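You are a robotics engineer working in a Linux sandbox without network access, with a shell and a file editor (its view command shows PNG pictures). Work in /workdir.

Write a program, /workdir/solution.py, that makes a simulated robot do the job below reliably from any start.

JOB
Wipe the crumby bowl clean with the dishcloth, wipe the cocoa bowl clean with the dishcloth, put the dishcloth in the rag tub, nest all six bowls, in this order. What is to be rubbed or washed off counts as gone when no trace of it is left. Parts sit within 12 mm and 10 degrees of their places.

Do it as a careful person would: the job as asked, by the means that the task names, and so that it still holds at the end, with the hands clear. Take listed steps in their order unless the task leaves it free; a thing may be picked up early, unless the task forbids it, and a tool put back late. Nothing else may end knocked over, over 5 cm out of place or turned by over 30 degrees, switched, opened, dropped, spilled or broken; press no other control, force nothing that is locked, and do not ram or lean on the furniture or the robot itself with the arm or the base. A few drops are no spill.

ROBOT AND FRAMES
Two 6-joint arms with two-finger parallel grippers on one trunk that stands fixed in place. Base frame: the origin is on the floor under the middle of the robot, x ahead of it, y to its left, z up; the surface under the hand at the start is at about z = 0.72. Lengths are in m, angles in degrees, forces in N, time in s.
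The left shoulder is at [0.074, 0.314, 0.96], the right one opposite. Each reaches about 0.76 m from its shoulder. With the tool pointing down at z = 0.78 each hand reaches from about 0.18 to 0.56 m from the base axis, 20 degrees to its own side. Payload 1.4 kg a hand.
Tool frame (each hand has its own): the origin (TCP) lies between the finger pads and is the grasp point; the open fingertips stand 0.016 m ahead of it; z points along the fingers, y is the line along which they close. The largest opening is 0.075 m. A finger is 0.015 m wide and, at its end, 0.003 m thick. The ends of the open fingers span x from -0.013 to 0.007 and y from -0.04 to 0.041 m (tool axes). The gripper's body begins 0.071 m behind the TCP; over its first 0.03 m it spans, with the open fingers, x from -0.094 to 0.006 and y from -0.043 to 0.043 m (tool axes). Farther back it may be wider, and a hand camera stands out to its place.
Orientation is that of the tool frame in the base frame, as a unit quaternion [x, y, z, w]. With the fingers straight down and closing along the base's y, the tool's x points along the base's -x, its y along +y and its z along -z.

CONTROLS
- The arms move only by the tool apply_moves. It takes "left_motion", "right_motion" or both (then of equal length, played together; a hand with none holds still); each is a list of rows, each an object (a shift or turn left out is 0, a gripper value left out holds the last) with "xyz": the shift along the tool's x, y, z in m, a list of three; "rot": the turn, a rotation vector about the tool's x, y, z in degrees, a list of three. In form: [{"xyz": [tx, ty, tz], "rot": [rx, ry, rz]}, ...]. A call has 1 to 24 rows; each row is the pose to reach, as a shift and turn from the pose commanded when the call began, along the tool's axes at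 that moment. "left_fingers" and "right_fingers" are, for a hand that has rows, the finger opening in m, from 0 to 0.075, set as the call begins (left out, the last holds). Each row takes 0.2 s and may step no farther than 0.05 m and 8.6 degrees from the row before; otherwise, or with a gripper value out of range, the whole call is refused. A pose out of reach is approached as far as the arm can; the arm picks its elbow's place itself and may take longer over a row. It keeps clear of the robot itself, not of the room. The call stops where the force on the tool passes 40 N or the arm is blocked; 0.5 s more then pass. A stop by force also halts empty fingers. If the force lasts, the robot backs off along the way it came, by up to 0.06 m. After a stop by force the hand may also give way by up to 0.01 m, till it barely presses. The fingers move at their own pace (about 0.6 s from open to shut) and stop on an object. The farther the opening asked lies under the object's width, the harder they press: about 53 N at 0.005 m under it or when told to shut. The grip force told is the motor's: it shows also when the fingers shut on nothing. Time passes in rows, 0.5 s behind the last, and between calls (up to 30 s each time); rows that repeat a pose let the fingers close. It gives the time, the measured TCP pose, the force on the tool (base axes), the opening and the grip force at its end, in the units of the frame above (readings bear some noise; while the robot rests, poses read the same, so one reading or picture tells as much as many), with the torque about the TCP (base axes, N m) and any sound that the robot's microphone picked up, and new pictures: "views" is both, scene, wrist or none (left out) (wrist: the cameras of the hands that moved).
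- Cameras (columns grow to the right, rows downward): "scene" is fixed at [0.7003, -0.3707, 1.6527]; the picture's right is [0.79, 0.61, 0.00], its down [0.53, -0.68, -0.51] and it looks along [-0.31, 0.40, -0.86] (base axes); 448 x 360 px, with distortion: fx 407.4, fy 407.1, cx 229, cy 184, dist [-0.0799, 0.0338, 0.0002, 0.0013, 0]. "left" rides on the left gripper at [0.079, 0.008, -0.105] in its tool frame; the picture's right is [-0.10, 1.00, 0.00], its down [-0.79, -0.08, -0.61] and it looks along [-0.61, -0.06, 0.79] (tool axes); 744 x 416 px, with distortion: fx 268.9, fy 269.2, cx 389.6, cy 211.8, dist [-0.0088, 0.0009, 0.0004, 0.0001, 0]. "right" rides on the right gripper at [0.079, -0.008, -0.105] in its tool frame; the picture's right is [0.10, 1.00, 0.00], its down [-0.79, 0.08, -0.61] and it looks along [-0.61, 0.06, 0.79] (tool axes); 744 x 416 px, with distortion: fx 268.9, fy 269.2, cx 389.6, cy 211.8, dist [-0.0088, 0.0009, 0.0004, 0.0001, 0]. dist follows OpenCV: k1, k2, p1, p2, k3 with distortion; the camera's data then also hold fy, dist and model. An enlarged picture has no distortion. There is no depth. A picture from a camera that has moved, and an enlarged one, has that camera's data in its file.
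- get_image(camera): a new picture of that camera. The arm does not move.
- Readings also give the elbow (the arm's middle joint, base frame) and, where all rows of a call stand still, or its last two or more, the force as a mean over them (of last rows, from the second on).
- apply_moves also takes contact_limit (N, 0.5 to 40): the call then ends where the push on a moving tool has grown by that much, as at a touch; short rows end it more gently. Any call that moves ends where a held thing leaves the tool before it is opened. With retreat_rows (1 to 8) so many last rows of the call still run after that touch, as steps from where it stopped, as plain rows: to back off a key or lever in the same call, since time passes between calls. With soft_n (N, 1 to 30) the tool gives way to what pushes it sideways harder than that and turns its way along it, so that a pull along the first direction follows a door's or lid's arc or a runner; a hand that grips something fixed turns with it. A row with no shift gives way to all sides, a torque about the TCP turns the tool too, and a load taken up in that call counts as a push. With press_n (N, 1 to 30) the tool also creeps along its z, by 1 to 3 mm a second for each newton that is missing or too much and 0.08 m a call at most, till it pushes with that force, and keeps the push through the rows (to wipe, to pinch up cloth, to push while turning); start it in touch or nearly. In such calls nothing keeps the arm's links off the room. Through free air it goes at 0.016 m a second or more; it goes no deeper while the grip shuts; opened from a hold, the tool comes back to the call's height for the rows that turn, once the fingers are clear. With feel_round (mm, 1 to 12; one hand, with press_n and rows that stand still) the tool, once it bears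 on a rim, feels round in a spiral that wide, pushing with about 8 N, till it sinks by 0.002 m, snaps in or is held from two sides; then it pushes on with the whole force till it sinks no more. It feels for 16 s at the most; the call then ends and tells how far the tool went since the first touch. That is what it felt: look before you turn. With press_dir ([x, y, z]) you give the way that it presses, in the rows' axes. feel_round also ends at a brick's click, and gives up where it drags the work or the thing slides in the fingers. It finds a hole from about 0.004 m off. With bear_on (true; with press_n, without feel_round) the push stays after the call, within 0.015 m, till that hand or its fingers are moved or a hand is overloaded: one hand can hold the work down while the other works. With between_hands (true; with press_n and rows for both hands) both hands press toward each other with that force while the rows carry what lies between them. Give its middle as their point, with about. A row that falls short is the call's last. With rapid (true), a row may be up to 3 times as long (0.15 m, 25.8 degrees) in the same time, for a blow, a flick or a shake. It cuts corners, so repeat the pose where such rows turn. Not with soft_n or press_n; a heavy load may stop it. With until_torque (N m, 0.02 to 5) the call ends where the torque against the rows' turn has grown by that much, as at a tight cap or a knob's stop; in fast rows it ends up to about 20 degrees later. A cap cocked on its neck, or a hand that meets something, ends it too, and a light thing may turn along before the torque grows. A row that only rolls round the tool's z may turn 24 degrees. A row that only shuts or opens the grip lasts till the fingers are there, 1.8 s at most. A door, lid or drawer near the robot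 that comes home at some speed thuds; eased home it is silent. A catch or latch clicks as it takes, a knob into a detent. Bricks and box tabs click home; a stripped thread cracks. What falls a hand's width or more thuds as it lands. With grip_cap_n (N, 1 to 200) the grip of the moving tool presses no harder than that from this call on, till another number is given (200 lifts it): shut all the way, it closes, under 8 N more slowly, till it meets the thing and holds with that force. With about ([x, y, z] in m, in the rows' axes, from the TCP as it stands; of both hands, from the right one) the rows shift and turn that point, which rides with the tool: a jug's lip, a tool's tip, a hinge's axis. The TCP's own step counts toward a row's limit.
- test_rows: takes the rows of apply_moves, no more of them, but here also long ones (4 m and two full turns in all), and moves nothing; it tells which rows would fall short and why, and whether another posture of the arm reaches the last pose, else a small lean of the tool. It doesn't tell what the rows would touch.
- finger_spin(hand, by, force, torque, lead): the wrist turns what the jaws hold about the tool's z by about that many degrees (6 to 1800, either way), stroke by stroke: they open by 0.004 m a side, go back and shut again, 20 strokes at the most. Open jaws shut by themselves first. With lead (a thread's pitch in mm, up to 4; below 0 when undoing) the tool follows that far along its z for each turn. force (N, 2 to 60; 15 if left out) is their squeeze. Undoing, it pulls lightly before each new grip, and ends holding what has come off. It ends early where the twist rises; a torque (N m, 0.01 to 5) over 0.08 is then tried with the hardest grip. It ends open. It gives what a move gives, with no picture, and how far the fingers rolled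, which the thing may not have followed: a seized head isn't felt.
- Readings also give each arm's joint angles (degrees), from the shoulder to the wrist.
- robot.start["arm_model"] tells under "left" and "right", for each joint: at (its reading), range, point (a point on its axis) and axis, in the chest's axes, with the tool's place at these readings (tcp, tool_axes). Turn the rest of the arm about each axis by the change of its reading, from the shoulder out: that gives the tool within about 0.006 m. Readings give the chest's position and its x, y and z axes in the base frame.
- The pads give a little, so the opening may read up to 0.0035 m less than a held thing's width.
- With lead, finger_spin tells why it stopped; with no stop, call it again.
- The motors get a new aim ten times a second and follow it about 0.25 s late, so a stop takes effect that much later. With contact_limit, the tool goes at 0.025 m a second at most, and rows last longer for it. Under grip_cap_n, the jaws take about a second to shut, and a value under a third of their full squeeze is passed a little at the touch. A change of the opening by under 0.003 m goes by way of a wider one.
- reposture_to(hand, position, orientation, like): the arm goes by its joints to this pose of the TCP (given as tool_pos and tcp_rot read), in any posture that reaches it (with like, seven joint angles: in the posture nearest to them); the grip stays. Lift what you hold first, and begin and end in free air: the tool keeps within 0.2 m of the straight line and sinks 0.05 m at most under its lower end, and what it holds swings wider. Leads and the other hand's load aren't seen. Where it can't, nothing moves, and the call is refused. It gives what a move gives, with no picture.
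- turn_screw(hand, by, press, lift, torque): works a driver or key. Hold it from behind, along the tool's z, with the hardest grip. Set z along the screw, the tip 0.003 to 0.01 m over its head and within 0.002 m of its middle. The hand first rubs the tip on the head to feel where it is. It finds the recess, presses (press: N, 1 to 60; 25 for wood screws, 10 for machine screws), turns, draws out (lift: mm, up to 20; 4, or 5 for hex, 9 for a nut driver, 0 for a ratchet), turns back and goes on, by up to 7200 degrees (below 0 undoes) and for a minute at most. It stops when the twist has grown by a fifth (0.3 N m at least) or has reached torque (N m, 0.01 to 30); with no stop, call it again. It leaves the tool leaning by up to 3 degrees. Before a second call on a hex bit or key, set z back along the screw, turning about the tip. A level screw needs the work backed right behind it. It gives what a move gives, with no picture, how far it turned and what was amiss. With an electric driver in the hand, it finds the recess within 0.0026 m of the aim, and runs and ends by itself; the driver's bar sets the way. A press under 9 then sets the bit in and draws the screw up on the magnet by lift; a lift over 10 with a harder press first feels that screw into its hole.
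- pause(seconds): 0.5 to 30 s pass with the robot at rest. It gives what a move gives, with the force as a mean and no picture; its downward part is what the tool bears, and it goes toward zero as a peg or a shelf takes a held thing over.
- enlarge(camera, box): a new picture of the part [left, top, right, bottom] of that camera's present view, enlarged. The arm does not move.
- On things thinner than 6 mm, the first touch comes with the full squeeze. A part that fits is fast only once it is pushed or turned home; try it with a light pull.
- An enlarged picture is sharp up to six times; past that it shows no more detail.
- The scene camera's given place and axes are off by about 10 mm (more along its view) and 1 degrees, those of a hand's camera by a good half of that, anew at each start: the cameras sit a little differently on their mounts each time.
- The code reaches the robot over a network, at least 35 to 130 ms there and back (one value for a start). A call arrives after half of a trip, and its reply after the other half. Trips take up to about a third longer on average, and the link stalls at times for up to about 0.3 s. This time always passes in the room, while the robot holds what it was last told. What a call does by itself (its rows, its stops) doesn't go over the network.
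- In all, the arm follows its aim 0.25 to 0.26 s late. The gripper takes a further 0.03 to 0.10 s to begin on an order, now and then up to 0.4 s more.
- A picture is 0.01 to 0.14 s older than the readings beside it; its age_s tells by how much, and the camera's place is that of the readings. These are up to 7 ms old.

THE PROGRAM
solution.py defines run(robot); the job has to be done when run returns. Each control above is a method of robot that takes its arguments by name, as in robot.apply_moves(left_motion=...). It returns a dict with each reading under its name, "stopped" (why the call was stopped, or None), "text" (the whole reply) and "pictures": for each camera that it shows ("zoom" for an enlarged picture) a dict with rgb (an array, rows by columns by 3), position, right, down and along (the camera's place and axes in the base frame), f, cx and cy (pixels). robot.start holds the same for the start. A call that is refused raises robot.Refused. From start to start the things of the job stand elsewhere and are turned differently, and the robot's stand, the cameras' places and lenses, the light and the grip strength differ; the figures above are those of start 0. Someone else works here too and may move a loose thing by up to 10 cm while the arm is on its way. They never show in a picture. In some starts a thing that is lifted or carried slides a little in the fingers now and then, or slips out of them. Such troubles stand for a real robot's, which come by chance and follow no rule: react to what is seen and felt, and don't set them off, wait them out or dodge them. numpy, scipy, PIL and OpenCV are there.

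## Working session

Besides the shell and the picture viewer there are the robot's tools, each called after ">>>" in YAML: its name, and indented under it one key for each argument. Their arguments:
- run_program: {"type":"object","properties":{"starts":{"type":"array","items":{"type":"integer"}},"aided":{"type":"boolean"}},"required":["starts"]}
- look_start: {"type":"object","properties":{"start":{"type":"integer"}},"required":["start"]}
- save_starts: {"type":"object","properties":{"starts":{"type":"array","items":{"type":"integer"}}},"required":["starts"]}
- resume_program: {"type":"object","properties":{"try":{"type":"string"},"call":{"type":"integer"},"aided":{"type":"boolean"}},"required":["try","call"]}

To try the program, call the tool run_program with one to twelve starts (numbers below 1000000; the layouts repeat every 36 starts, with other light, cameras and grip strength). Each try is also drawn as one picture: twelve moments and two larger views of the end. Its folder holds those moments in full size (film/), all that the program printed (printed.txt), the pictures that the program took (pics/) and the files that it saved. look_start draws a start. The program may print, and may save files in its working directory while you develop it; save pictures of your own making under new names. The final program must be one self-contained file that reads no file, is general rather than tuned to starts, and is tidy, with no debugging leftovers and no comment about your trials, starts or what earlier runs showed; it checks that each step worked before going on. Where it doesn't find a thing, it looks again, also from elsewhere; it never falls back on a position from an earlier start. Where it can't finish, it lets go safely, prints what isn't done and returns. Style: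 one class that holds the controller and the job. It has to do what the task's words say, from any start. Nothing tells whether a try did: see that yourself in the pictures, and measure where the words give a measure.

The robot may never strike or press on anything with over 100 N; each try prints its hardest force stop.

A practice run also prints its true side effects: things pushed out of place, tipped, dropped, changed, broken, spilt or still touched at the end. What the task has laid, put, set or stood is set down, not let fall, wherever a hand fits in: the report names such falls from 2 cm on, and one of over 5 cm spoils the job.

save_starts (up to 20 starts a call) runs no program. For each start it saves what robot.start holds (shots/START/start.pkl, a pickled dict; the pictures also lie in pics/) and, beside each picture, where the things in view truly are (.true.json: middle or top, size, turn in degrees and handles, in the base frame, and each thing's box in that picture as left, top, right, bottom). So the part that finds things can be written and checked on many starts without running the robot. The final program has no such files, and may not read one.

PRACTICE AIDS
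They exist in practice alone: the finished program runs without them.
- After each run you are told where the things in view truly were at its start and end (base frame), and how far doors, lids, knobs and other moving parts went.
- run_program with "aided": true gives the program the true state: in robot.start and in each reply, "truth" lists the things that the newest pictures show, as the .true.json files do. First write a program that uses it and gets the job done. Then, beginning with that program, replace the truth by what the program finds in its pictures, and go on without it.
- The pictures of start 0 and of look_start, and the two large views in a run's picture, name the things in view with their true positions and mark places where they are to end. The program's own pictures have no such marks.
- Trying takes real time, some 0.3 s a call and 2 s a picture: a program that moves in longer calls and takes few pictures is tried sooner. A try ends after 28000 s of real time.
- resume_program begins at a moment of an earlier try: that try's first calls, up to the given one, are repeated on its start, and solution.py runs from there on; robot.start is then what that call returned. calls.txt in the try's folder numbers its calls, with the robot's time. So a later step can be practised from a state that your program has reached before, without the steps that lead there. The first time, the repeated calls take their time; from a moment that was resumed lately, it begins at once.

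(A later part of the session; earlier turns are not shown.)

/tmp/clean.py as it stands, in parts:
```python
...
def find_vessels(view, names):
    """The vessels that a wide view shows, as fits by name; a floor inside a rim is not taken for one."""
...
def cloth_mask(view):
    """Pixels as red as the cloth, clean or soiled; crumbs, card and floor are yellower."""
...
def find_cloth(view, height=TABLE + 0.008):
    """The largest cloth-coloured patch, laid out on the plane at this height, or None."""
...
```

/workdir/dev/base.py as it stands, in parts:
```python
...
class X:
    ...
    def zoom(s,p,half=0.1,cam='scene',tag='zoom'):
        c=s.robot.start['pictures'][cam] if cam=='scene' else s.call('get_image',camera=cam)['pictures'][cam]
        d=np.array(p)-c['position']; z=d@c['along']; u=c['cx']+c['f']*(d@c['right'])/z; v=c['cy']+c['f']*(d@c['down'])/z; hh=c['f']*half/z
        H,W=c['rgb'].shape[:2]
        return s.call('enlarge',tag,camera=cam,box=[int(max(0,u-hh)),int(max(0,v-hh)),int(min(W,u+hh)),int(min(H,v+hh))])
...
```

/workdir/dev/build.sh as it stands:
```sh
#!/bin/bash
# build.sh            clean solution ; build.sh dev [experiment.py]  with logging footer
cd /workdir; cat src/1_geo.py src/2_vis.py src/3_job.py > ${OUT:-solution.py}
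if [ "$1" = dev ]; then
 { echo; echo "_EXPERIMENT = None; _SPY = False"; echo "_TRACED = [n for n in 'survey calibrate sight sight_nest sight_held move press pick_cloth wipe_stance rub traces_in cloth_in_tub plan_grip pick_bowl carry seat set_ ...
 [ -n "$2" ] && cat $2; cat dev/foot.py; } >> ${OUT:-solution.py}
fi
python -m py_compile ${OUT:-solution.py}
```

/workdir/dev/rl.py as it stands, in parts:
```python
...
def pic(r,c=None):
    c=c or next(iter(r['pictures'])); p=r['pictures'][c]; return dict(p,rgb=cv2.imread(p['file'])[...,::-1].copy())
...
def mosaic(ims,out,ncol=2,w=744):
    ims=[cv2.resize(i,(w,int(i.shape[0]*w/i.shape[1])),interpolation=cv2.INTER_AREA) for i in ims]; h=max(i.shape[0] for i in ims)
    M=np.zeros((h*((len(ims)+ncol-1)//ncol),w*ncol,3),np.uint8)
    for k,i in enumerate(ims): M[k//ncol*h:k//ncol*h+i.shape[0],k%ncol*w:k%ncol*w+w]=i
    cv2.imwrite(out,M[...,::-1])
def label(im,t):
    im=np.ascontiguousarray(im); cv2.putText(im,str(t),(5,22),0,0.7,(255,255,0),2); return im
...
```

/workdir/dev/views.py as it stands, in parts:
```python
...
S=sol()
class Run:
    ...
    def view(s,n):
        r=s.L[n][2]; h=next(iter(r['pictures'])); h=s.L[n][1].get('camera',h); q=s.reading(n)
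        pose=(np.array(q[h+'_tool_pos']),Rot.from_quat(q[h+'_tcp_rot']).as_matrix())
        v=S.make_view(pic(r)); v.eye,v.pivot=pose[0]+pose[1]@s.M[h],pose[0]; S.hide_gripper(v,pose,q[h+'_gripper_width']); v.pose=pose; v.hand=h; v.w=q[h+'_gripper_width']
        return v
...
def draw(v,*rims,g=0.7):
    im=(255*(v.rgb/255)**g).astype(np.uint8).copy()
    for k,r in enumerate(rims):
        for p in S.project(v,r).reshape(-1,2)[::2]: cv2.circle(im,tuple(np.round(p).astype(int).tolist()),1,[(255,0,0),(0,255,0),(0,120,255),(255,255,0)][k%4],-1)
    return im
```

View /workdir/dev/b.png

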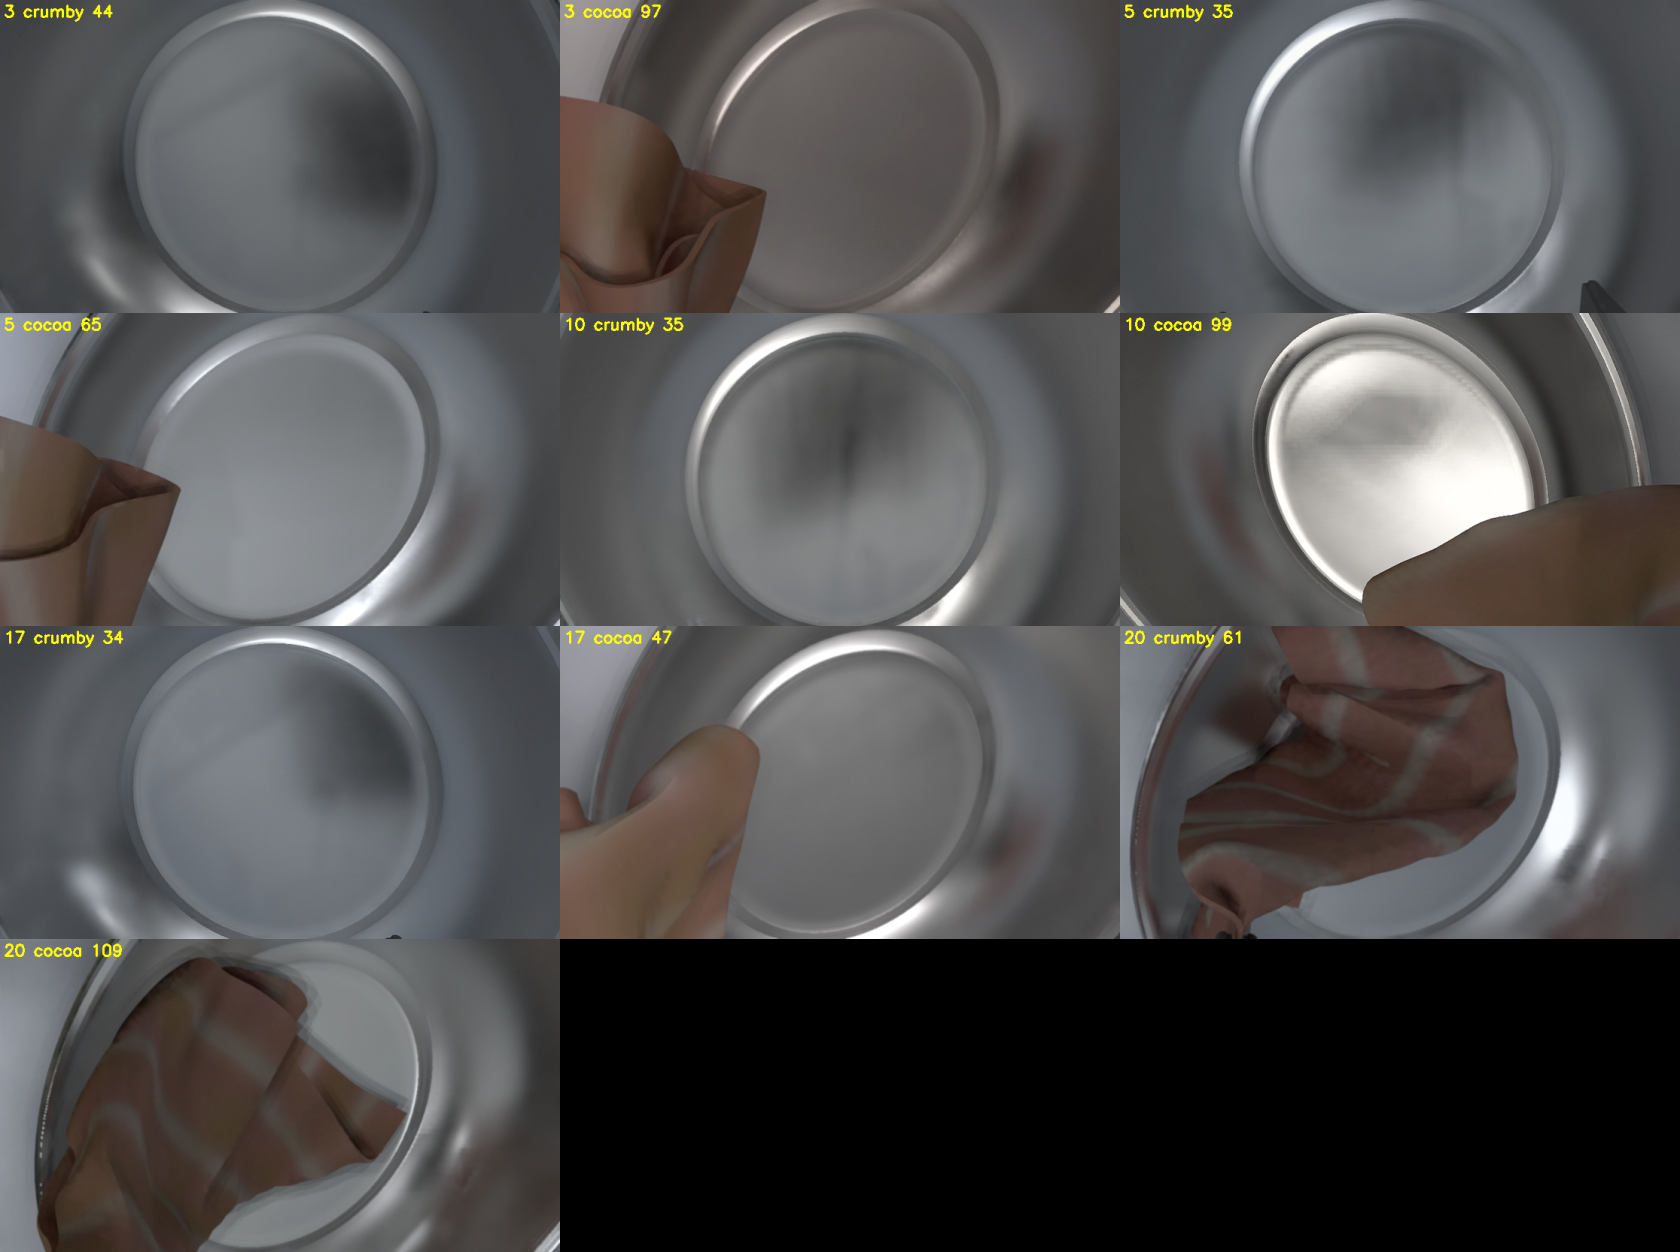

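View /workdir/dev/a.png

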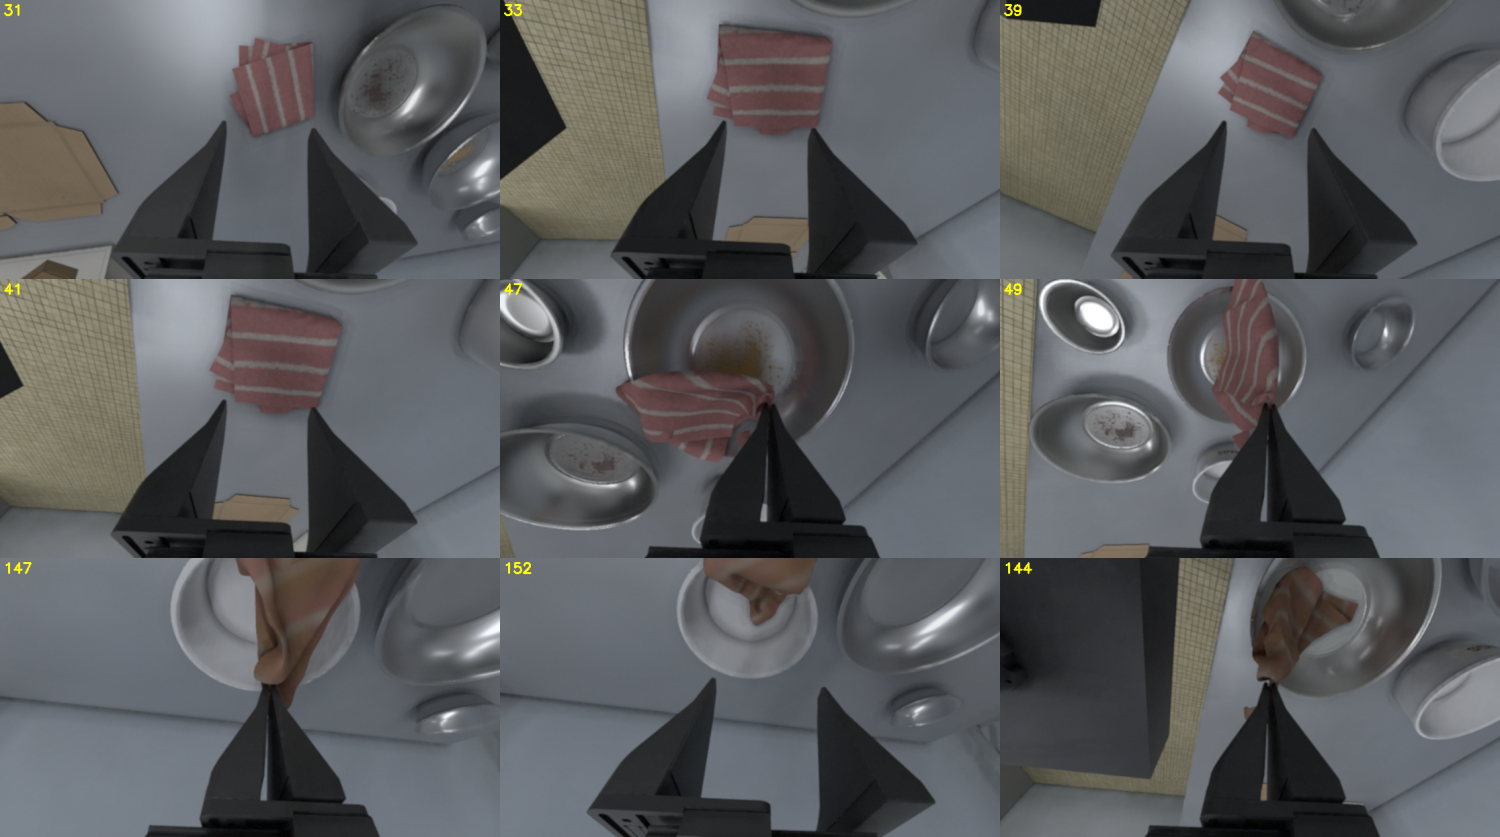

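```bash
cd /workdir && export OMP_NUM_THREADS=1; for s in 0 3 5 10 17 20; do echo == $s; grep -m3 "press right [64] \|press left [64] " runs/011_start$s/dbg.txt | cut -c1-150; grep -m1 survey runs/011_start$s/dbg.txt | cut -c1-60;  grep -m1 "sight cocoa" runs/011_start$s/dbg.txt | cut -c1-150; grep "!!" runs/011_start$s/dbg.txt | cut -c1-200; done; ls runs/00[456]_start0/pics | head -60
```

```text
== 0
18-19 t38 press right 6 -> True [0.317, -0.2466, 0.7372] F[-0.6, 0.0, 8.8] w0.06 
19-20 t41 press right 4 -> True [0.3169, -0.2468, 0.7374] F[-1.0, 0.5, 8.3] w0.0048 
0-10 t19 survey -> True dis[9, -3] cru[4, 1] coc[9, -6] tin[
12-12 t28 sight cocoa bowl -> fit[322.9, -65.1, 771.2] tilt[-0.4, 0.6] s0.95 v0.53 err[2.9, 1.9, -0.8]
== 3
25-26 t60 press right 6 -> True [0.3627, -0.4054, 0.7393] F[-2.3, 0.4, 8.7] w0.0599 
26-27 t63 press right 4 -> True [0.3647, -0.4086, 0.739] F[-0.2, -0.2, 8.3] w0.0051 
0-19 t44 survey -> True rag[4, 8] dis[-4, -2] lar[1, 6] coc[
87-87 t175 sight cocoa bowl -> fit[370.5, -231.2, 771.8] tilt[1.6, -0.6] s0.90 v0.58 err[3.5, -0.2, -0.2]
== 5
16-17 t37 press right 6 -> True [0.3128, -0.3022, 0.7384] F[-1.0, 0.1, 10.0] w0.0599 
17-18 t39 press right 4 -> True [0.3116, -0.3042, 0.7387] F[0.0, 0.4, 8.5] w0.0063 
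0-10 t18 survey -> True lar[1, 2] dis[-1, -3] cru[-7, -1] co
55-55 t104 sight cocoa bowl -> fit[332.2, -109.6, 771.7] tilt[-1.3, 0.4] s0.95 v0.66 err[0.2, 0.4, -0.3]
== 10
16-17 t40 press right 6 -> True [0.2595, -0.3608, 0.7371] F[-0.1, 0.6, 9.0] w0.06 
17-18 t42 press right 4 -> True [0.2577, -0.358, 0.7368] F[-1.5, 0.7, 9.1] w0.0067 
0-10 t19 survey -> True rag[1, -4] dis[0, -22] coc[-3, -3] l
89-89 t172 sight cocoa bowl -> fit[274.6, -170.6, 770.0] tilt[3.3, 1.6] s0.94 v0.68 err[-0.4, 0.4, -2.0]
== 17
15-16 t38 press right 6 -> True [0.2631, -0.4439, 0.7388] F[-1.5, 0.2, 9.2] w0.06 
16-17 t44 press right 4 -> True [0.2644, -0.4433, 0.7388] F[-0.5, -1.3, 8.5] w0.0039 
0-10 t18 survey -> True rag[0, 5] lar[-6, 1] dis[-9, -8] coc
37-37 t80 sight cocoa bowl -> fit[282.2, -260.1, 772.0] tilt[1.1, -2.3] s0.88 v0.60 err[0.2, -0.1, 0.0]
== 20
34-35 t88 press right 6 -> True [0.3018, -0.3935, 0.7375] F[-1.6, 0.2, 9.9] w0.0598 
35-36 t90 press right 4 -> True [0.3023, -0.3938, 0.7349] F[-2.5, 0.5, 9.5] w0.0 
42-43 t100 press right 6 -> True [0.321, -0.394, 0.7369] F[-1.4, -0.6, 8.8] w0.0598 
0-28 t70 survey -> True tin[2, -3] lar[2, -1] rag[10, 8] dis
99-99 t196 sight cocoa bowl -> fit[314.9, -238.5, 765.9] tilt[1.3, -1.9] s0.91 v0.44 err[-4.1, -7.5, -6.1]
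runs/004_start0/pics:
000_left.json
000_left.png
000_right.json
000_right.png
000_scene.json
000_scene.png
001_zoom.json
001_zoom.png
002_zoom.json
002_zoom.png
003_zoom.json
003_zoom.png
004_zoom.json
004_zoom.png
005_zoom.json
005_zoom.png
006_zoom.json
006_zoom.png
008_right.json
008_right.png
008_scene.json
008_scene.png
009_right.json
009_right.png
010_zoom.json
010_zoom.png

runs/005_start0/pics:
000_left.json
000_left.png
000_right.json
000_right.png
000_scene.json
000_scene.png
001_right.json
001_right.png
002_right.json
002_right.png
006_right.json
006_right.png
007_zoom.json
007_zoom.png
008_right.json
008_right.png
009_zoom.json
009_zoom.png
010_right.json
010_right.png
012_zoom.json
012_zoom.png
013_right.json
013_right.png
017_right.json
017_right.png
018_zoom.json
018_zoom.png
019_right.json
019_right.png
021_zoom.json
```

```bash
cd /workdir && export OMP_NUM_THREADS=1; cat > /tmp/a.py <<'E'
import sys; sys.path.insert(0,'dev')
from rl import *
fs=sorted(glob.glob('runs/00[456]_start0/pics/*zoom.png')); print(len(fs))
mosaic([label((255*(cv2.imread(f)[...,::-1]/255)**0.75).astype(np.uint8),f[5:8]+' '+f[-12:-9]) for f in fs],'dev/a.png',5,380)
E
python /tmp/a.py
```

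```text
16
```

View /workdir/dev/a.png

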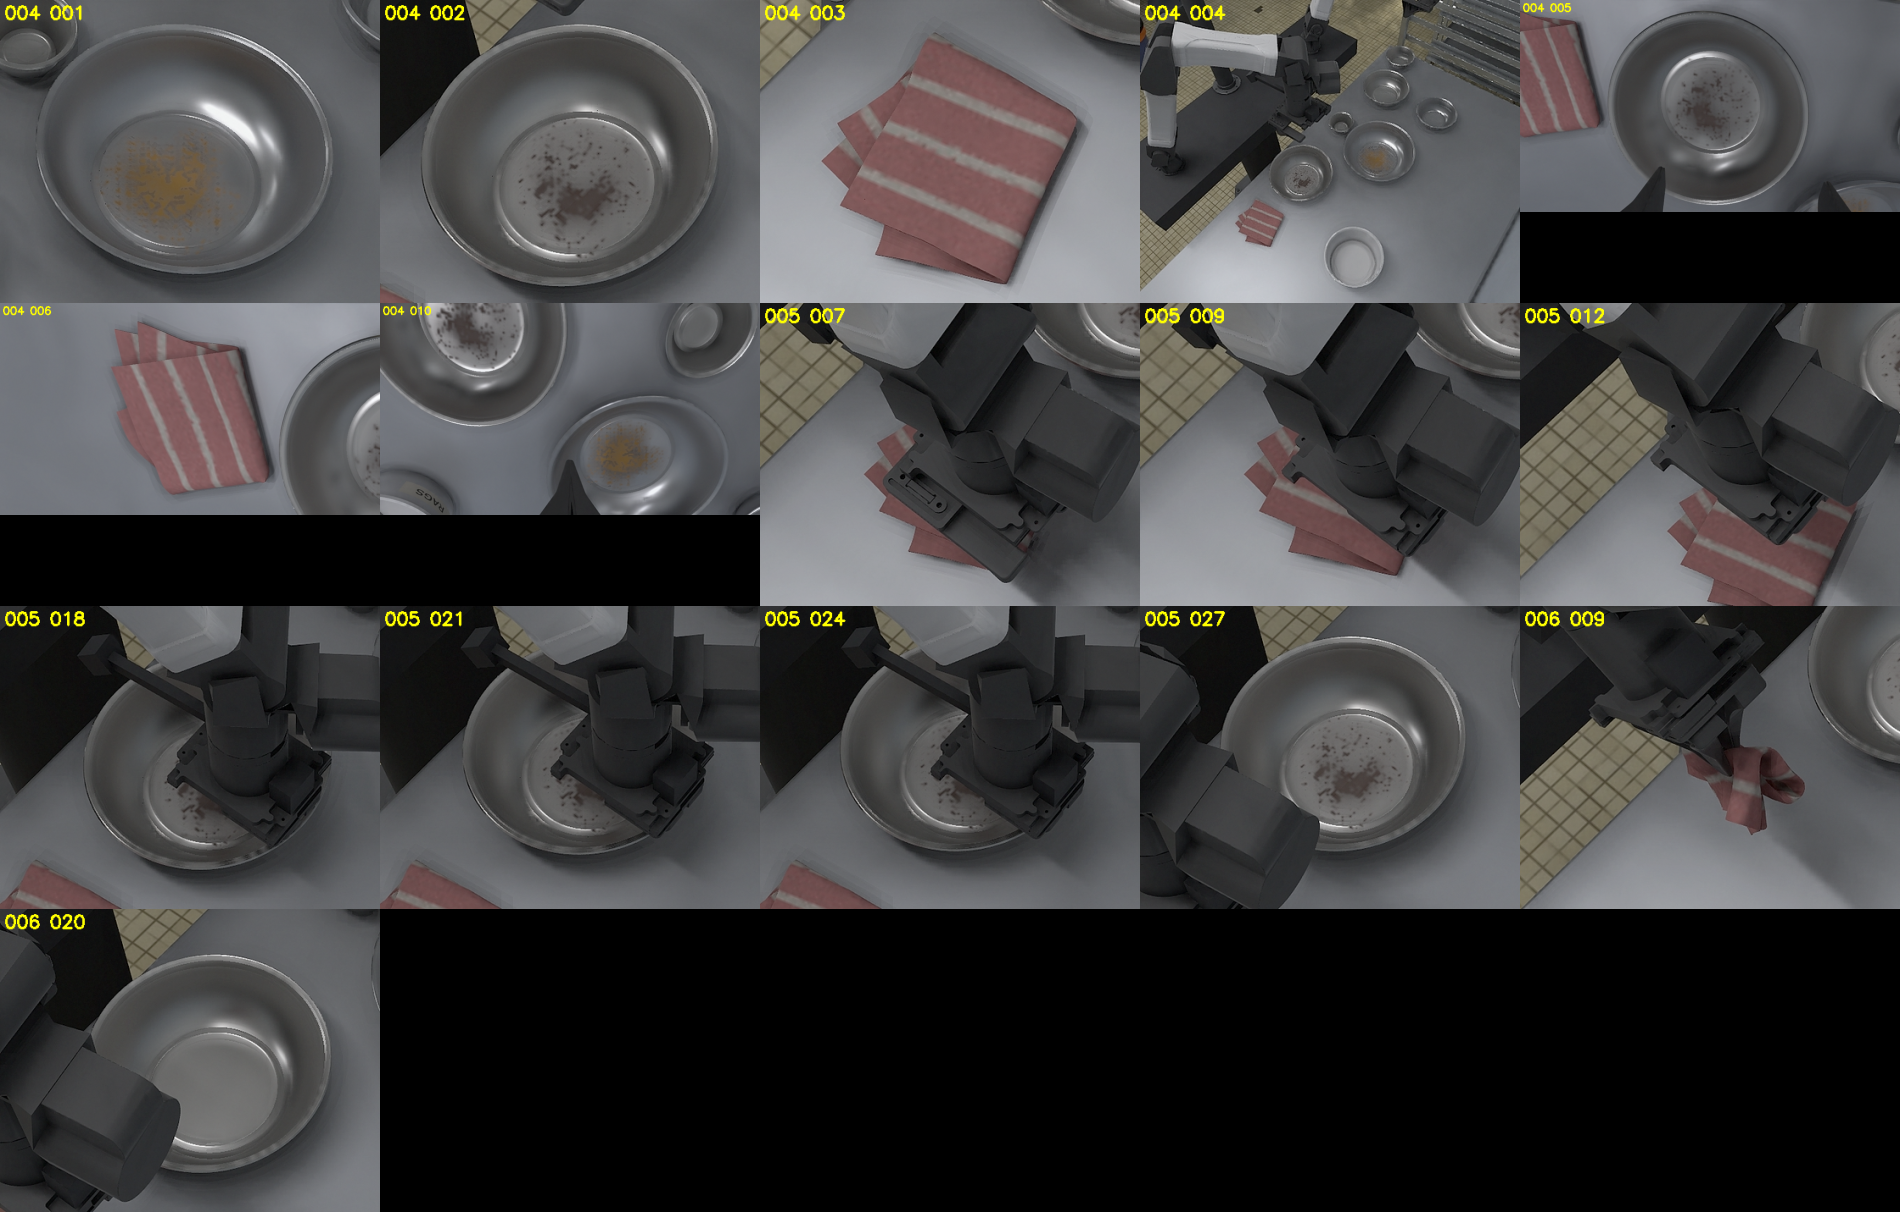

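```bash
cd /workdir && export OMP_NUM_THREADS=1; cat > /tmp/a.py <<'E'
import sys; sys.path.insert(0,'dev')
from views import *
ims=[]
for run,ns in (('011_start20',None),):
    R=Run(run)
    for n,(nm,k,r) in enumerate(R.L[:42]):
        if nm!='get_image': continue
        v=R.view(n); c=S.find_cloth(v); m=S.cloth_mask(v)
        print(n,v.hand,c and (np.round(c.centre,3),round(c.area,4),round(c.whole,2)), {k[:5]:(round(f.score,2),round(f.seen,2)) for k,f in S.find_vessels(v,S.VESSELS).items()} if n<29 else '')
        if v.hand=='right' and m.sum()>50:
            im=draw(v); cv2.drawContours(im,cv2.findContours(m,cv2.RETR_LIST,cv2.CHAIN_APPROX_NONE)[0],-1,(0,255,0),1); ims.append(label(im,n))
mosaic(ims,'dev/a.png',3,560)
E
python /tmp/a.py
```

```text
3 right (array([ 0.289, -0.424,  0.   ]), 0.0121, np.float64(1.0)) {'rag t': (np.float64(0.75), np.float64(1.0)), 'cocoa': (np.float64(0.69), np.float64(1.0)), 'tiny ': (np.float64(0.52), np.float64(1.0))}
5 right None {'rag t': (np.float64(0.85), np.float64(0.94)), 'crumb': (np.float64(0.75), np.float64(0.8))}
8 left None {'large': (np.float64(0.92), np.float64(0.83))}
10 left None {'crumb': (np.float64(0.9), np.float64(1.0)), 'small': (np.float64(0.7), np.float64(0.67)), 'mediu': (np.float64(0.65), np.float64(0.83))}
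12 left None {'small': (np.float64(0.79), np.float64(1.0)), 'mediu': (np.float64(0.75), np.float64(0.51))}
14 left None {'small': (np.float64(0.7), np.float64(0.84)), 'mediu': (np.float64(0.5), np.float64(0.46))}
17 right (array([ 0.33 , -0.411,  0.   ]), 0.0042, np.float64(0.64)) {'rag t': (np.float64(0.86), np.float64(0.83))}
19 right (array([ 0.291, -0.407,  0.   ]), 0.0113, np.float64(0.86)) {'rag t': (np.float64(0.89), np.float64(1.0)), 'cocoa': (np.float64(0.7), np.float64(0.59))}
21 right (array([ 0.31 , -0.467,  0.   ]), 0.0129, np.float64(0.89)) {'cocoa': (np.float64(0.83), np.float64(0.87)), 'tiny ': (np.float64(0.73), np.float64(1.0)), 'large': (np.float64(0.69), np.float64(1.0)), 'crumb': (np.float64(0.57), np.float64(0.83))}
23 right None {'rag t': (np.float64(0.94), np.float64(1.0)), 'crumb': (np.float64(0.76), np.float64(0.76))}
26 left None {'tiny ': (np.float64(0.94), np.float64(1.0)), 'large': (np.float64(0.86), np.float64(0.88)), 'crumb': (np.float64(0.83), np.float64(0.59)), 'small': (np.float64(0.75), np.float64(1.0))}
28 left None {'crumb': (np.float64(0.84), np.float64(0.73)), 'tiny ': (np.float64(0.75), np.float64(0.47)), 'mediu': (np.float64(0.65), np.float64(0.56))}
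31 right (array([ 0.299, -0.395,  0.   ]), 0.0124, np.float64(1.0)) 
33 right (array([ 0.308, -0.392,  0.   ]), 0.0107, np.float64(0.93)) 
39 right (array([ 0.321, -0.395,  0.   ]), 0.012, np.float64(1.0)) 
41 right (array([ 0.326, -0.39 ,  0.   ]), 0.0107, np.float64(0.97)) 
```

View /workdir/dev/a.png

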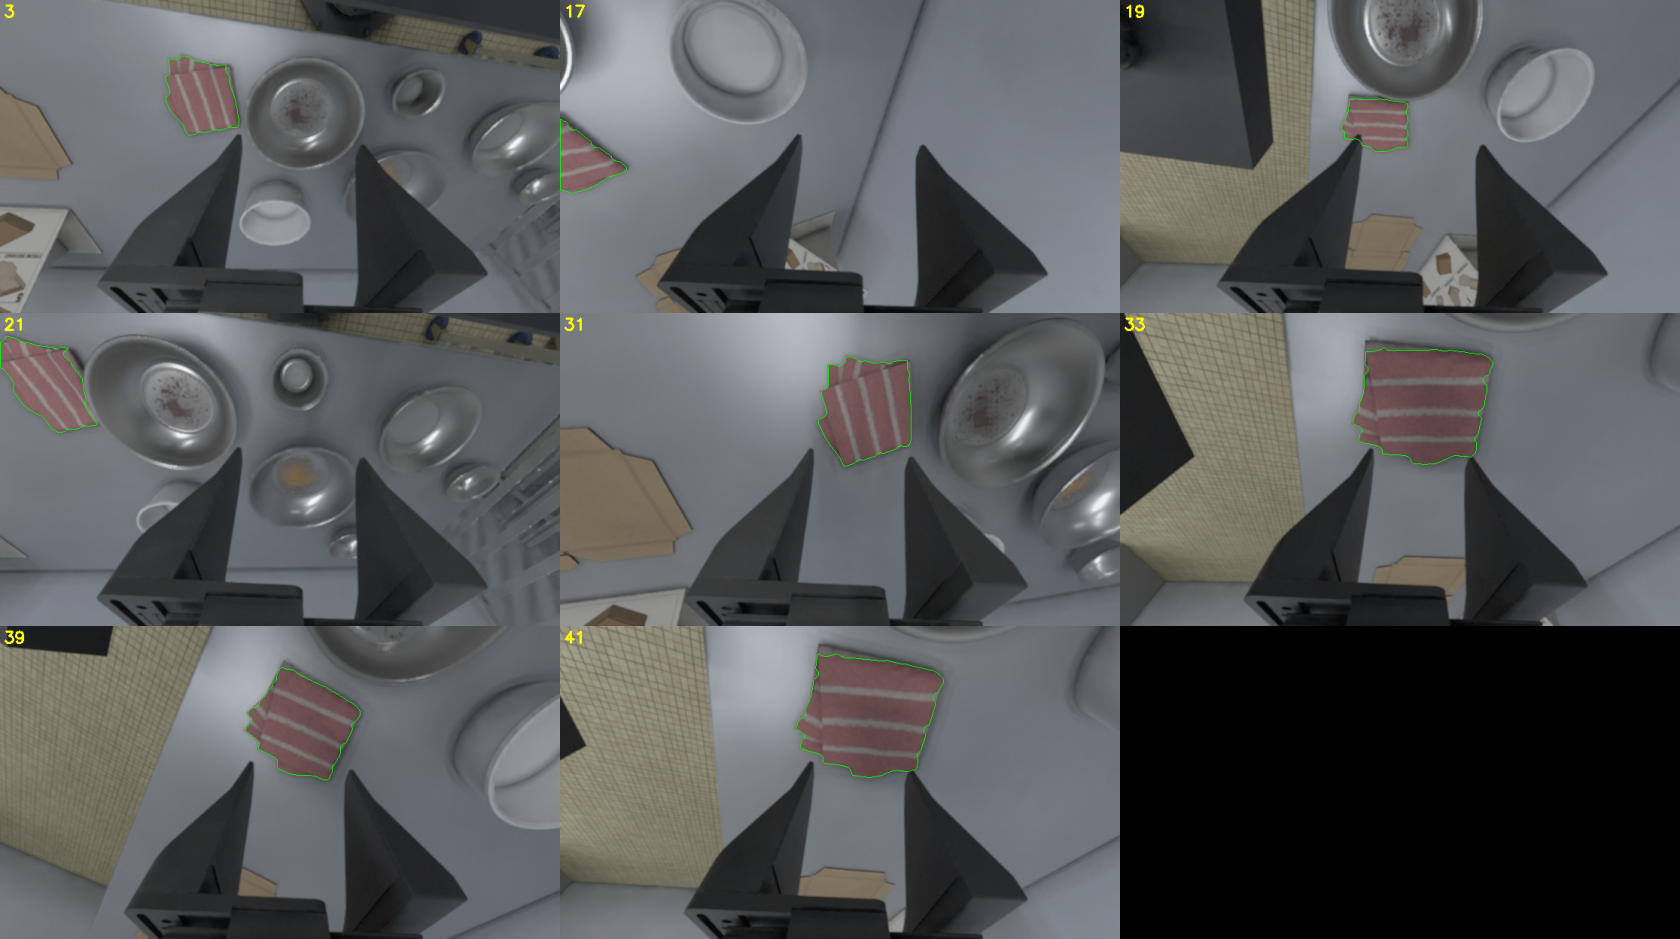

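```bash
cd /workdir && export OMP_NUM_THREADS=1; cat > /tmp/a.py <<'E'
import sys; sys.path.insert(0,'dev')
from views import *
ims=[]
def enh(rgb):
    c=np.log(cv2.GaussianBlur(rgb.astype(np.float32),(0,0),1.2)+10); h=c-cv2.GaussianBlur(c,(0,0),9)
    return np.clip(128+h*1500,0,255).astype(np.uint8)
for s,n in ((0,37),(0,86),(3,44),(3,97),(5,35),(5,65),(10,35),(10,99),(17,34),(17,47)):
    R=Run(f'011_start{s}'); ims.append(label(enh(pic(R.L[n][2])['rgb'])[:,100:620],f'{s} {n}'))
ims.append(enh(cv2.resize(cv2.imread('runs/004_start0/pics/001_zoom.png')[...,::-1],(520,416))))
ims.append(enh(cv2.resize(cv2.imread('runs/006_start0/pics/020_zoom.png')[...,::-1],(520,416))))
mosaic(ims,'dev/a.png',4,470)
E
python /tmp/a.py
```

```text
(no output)
```

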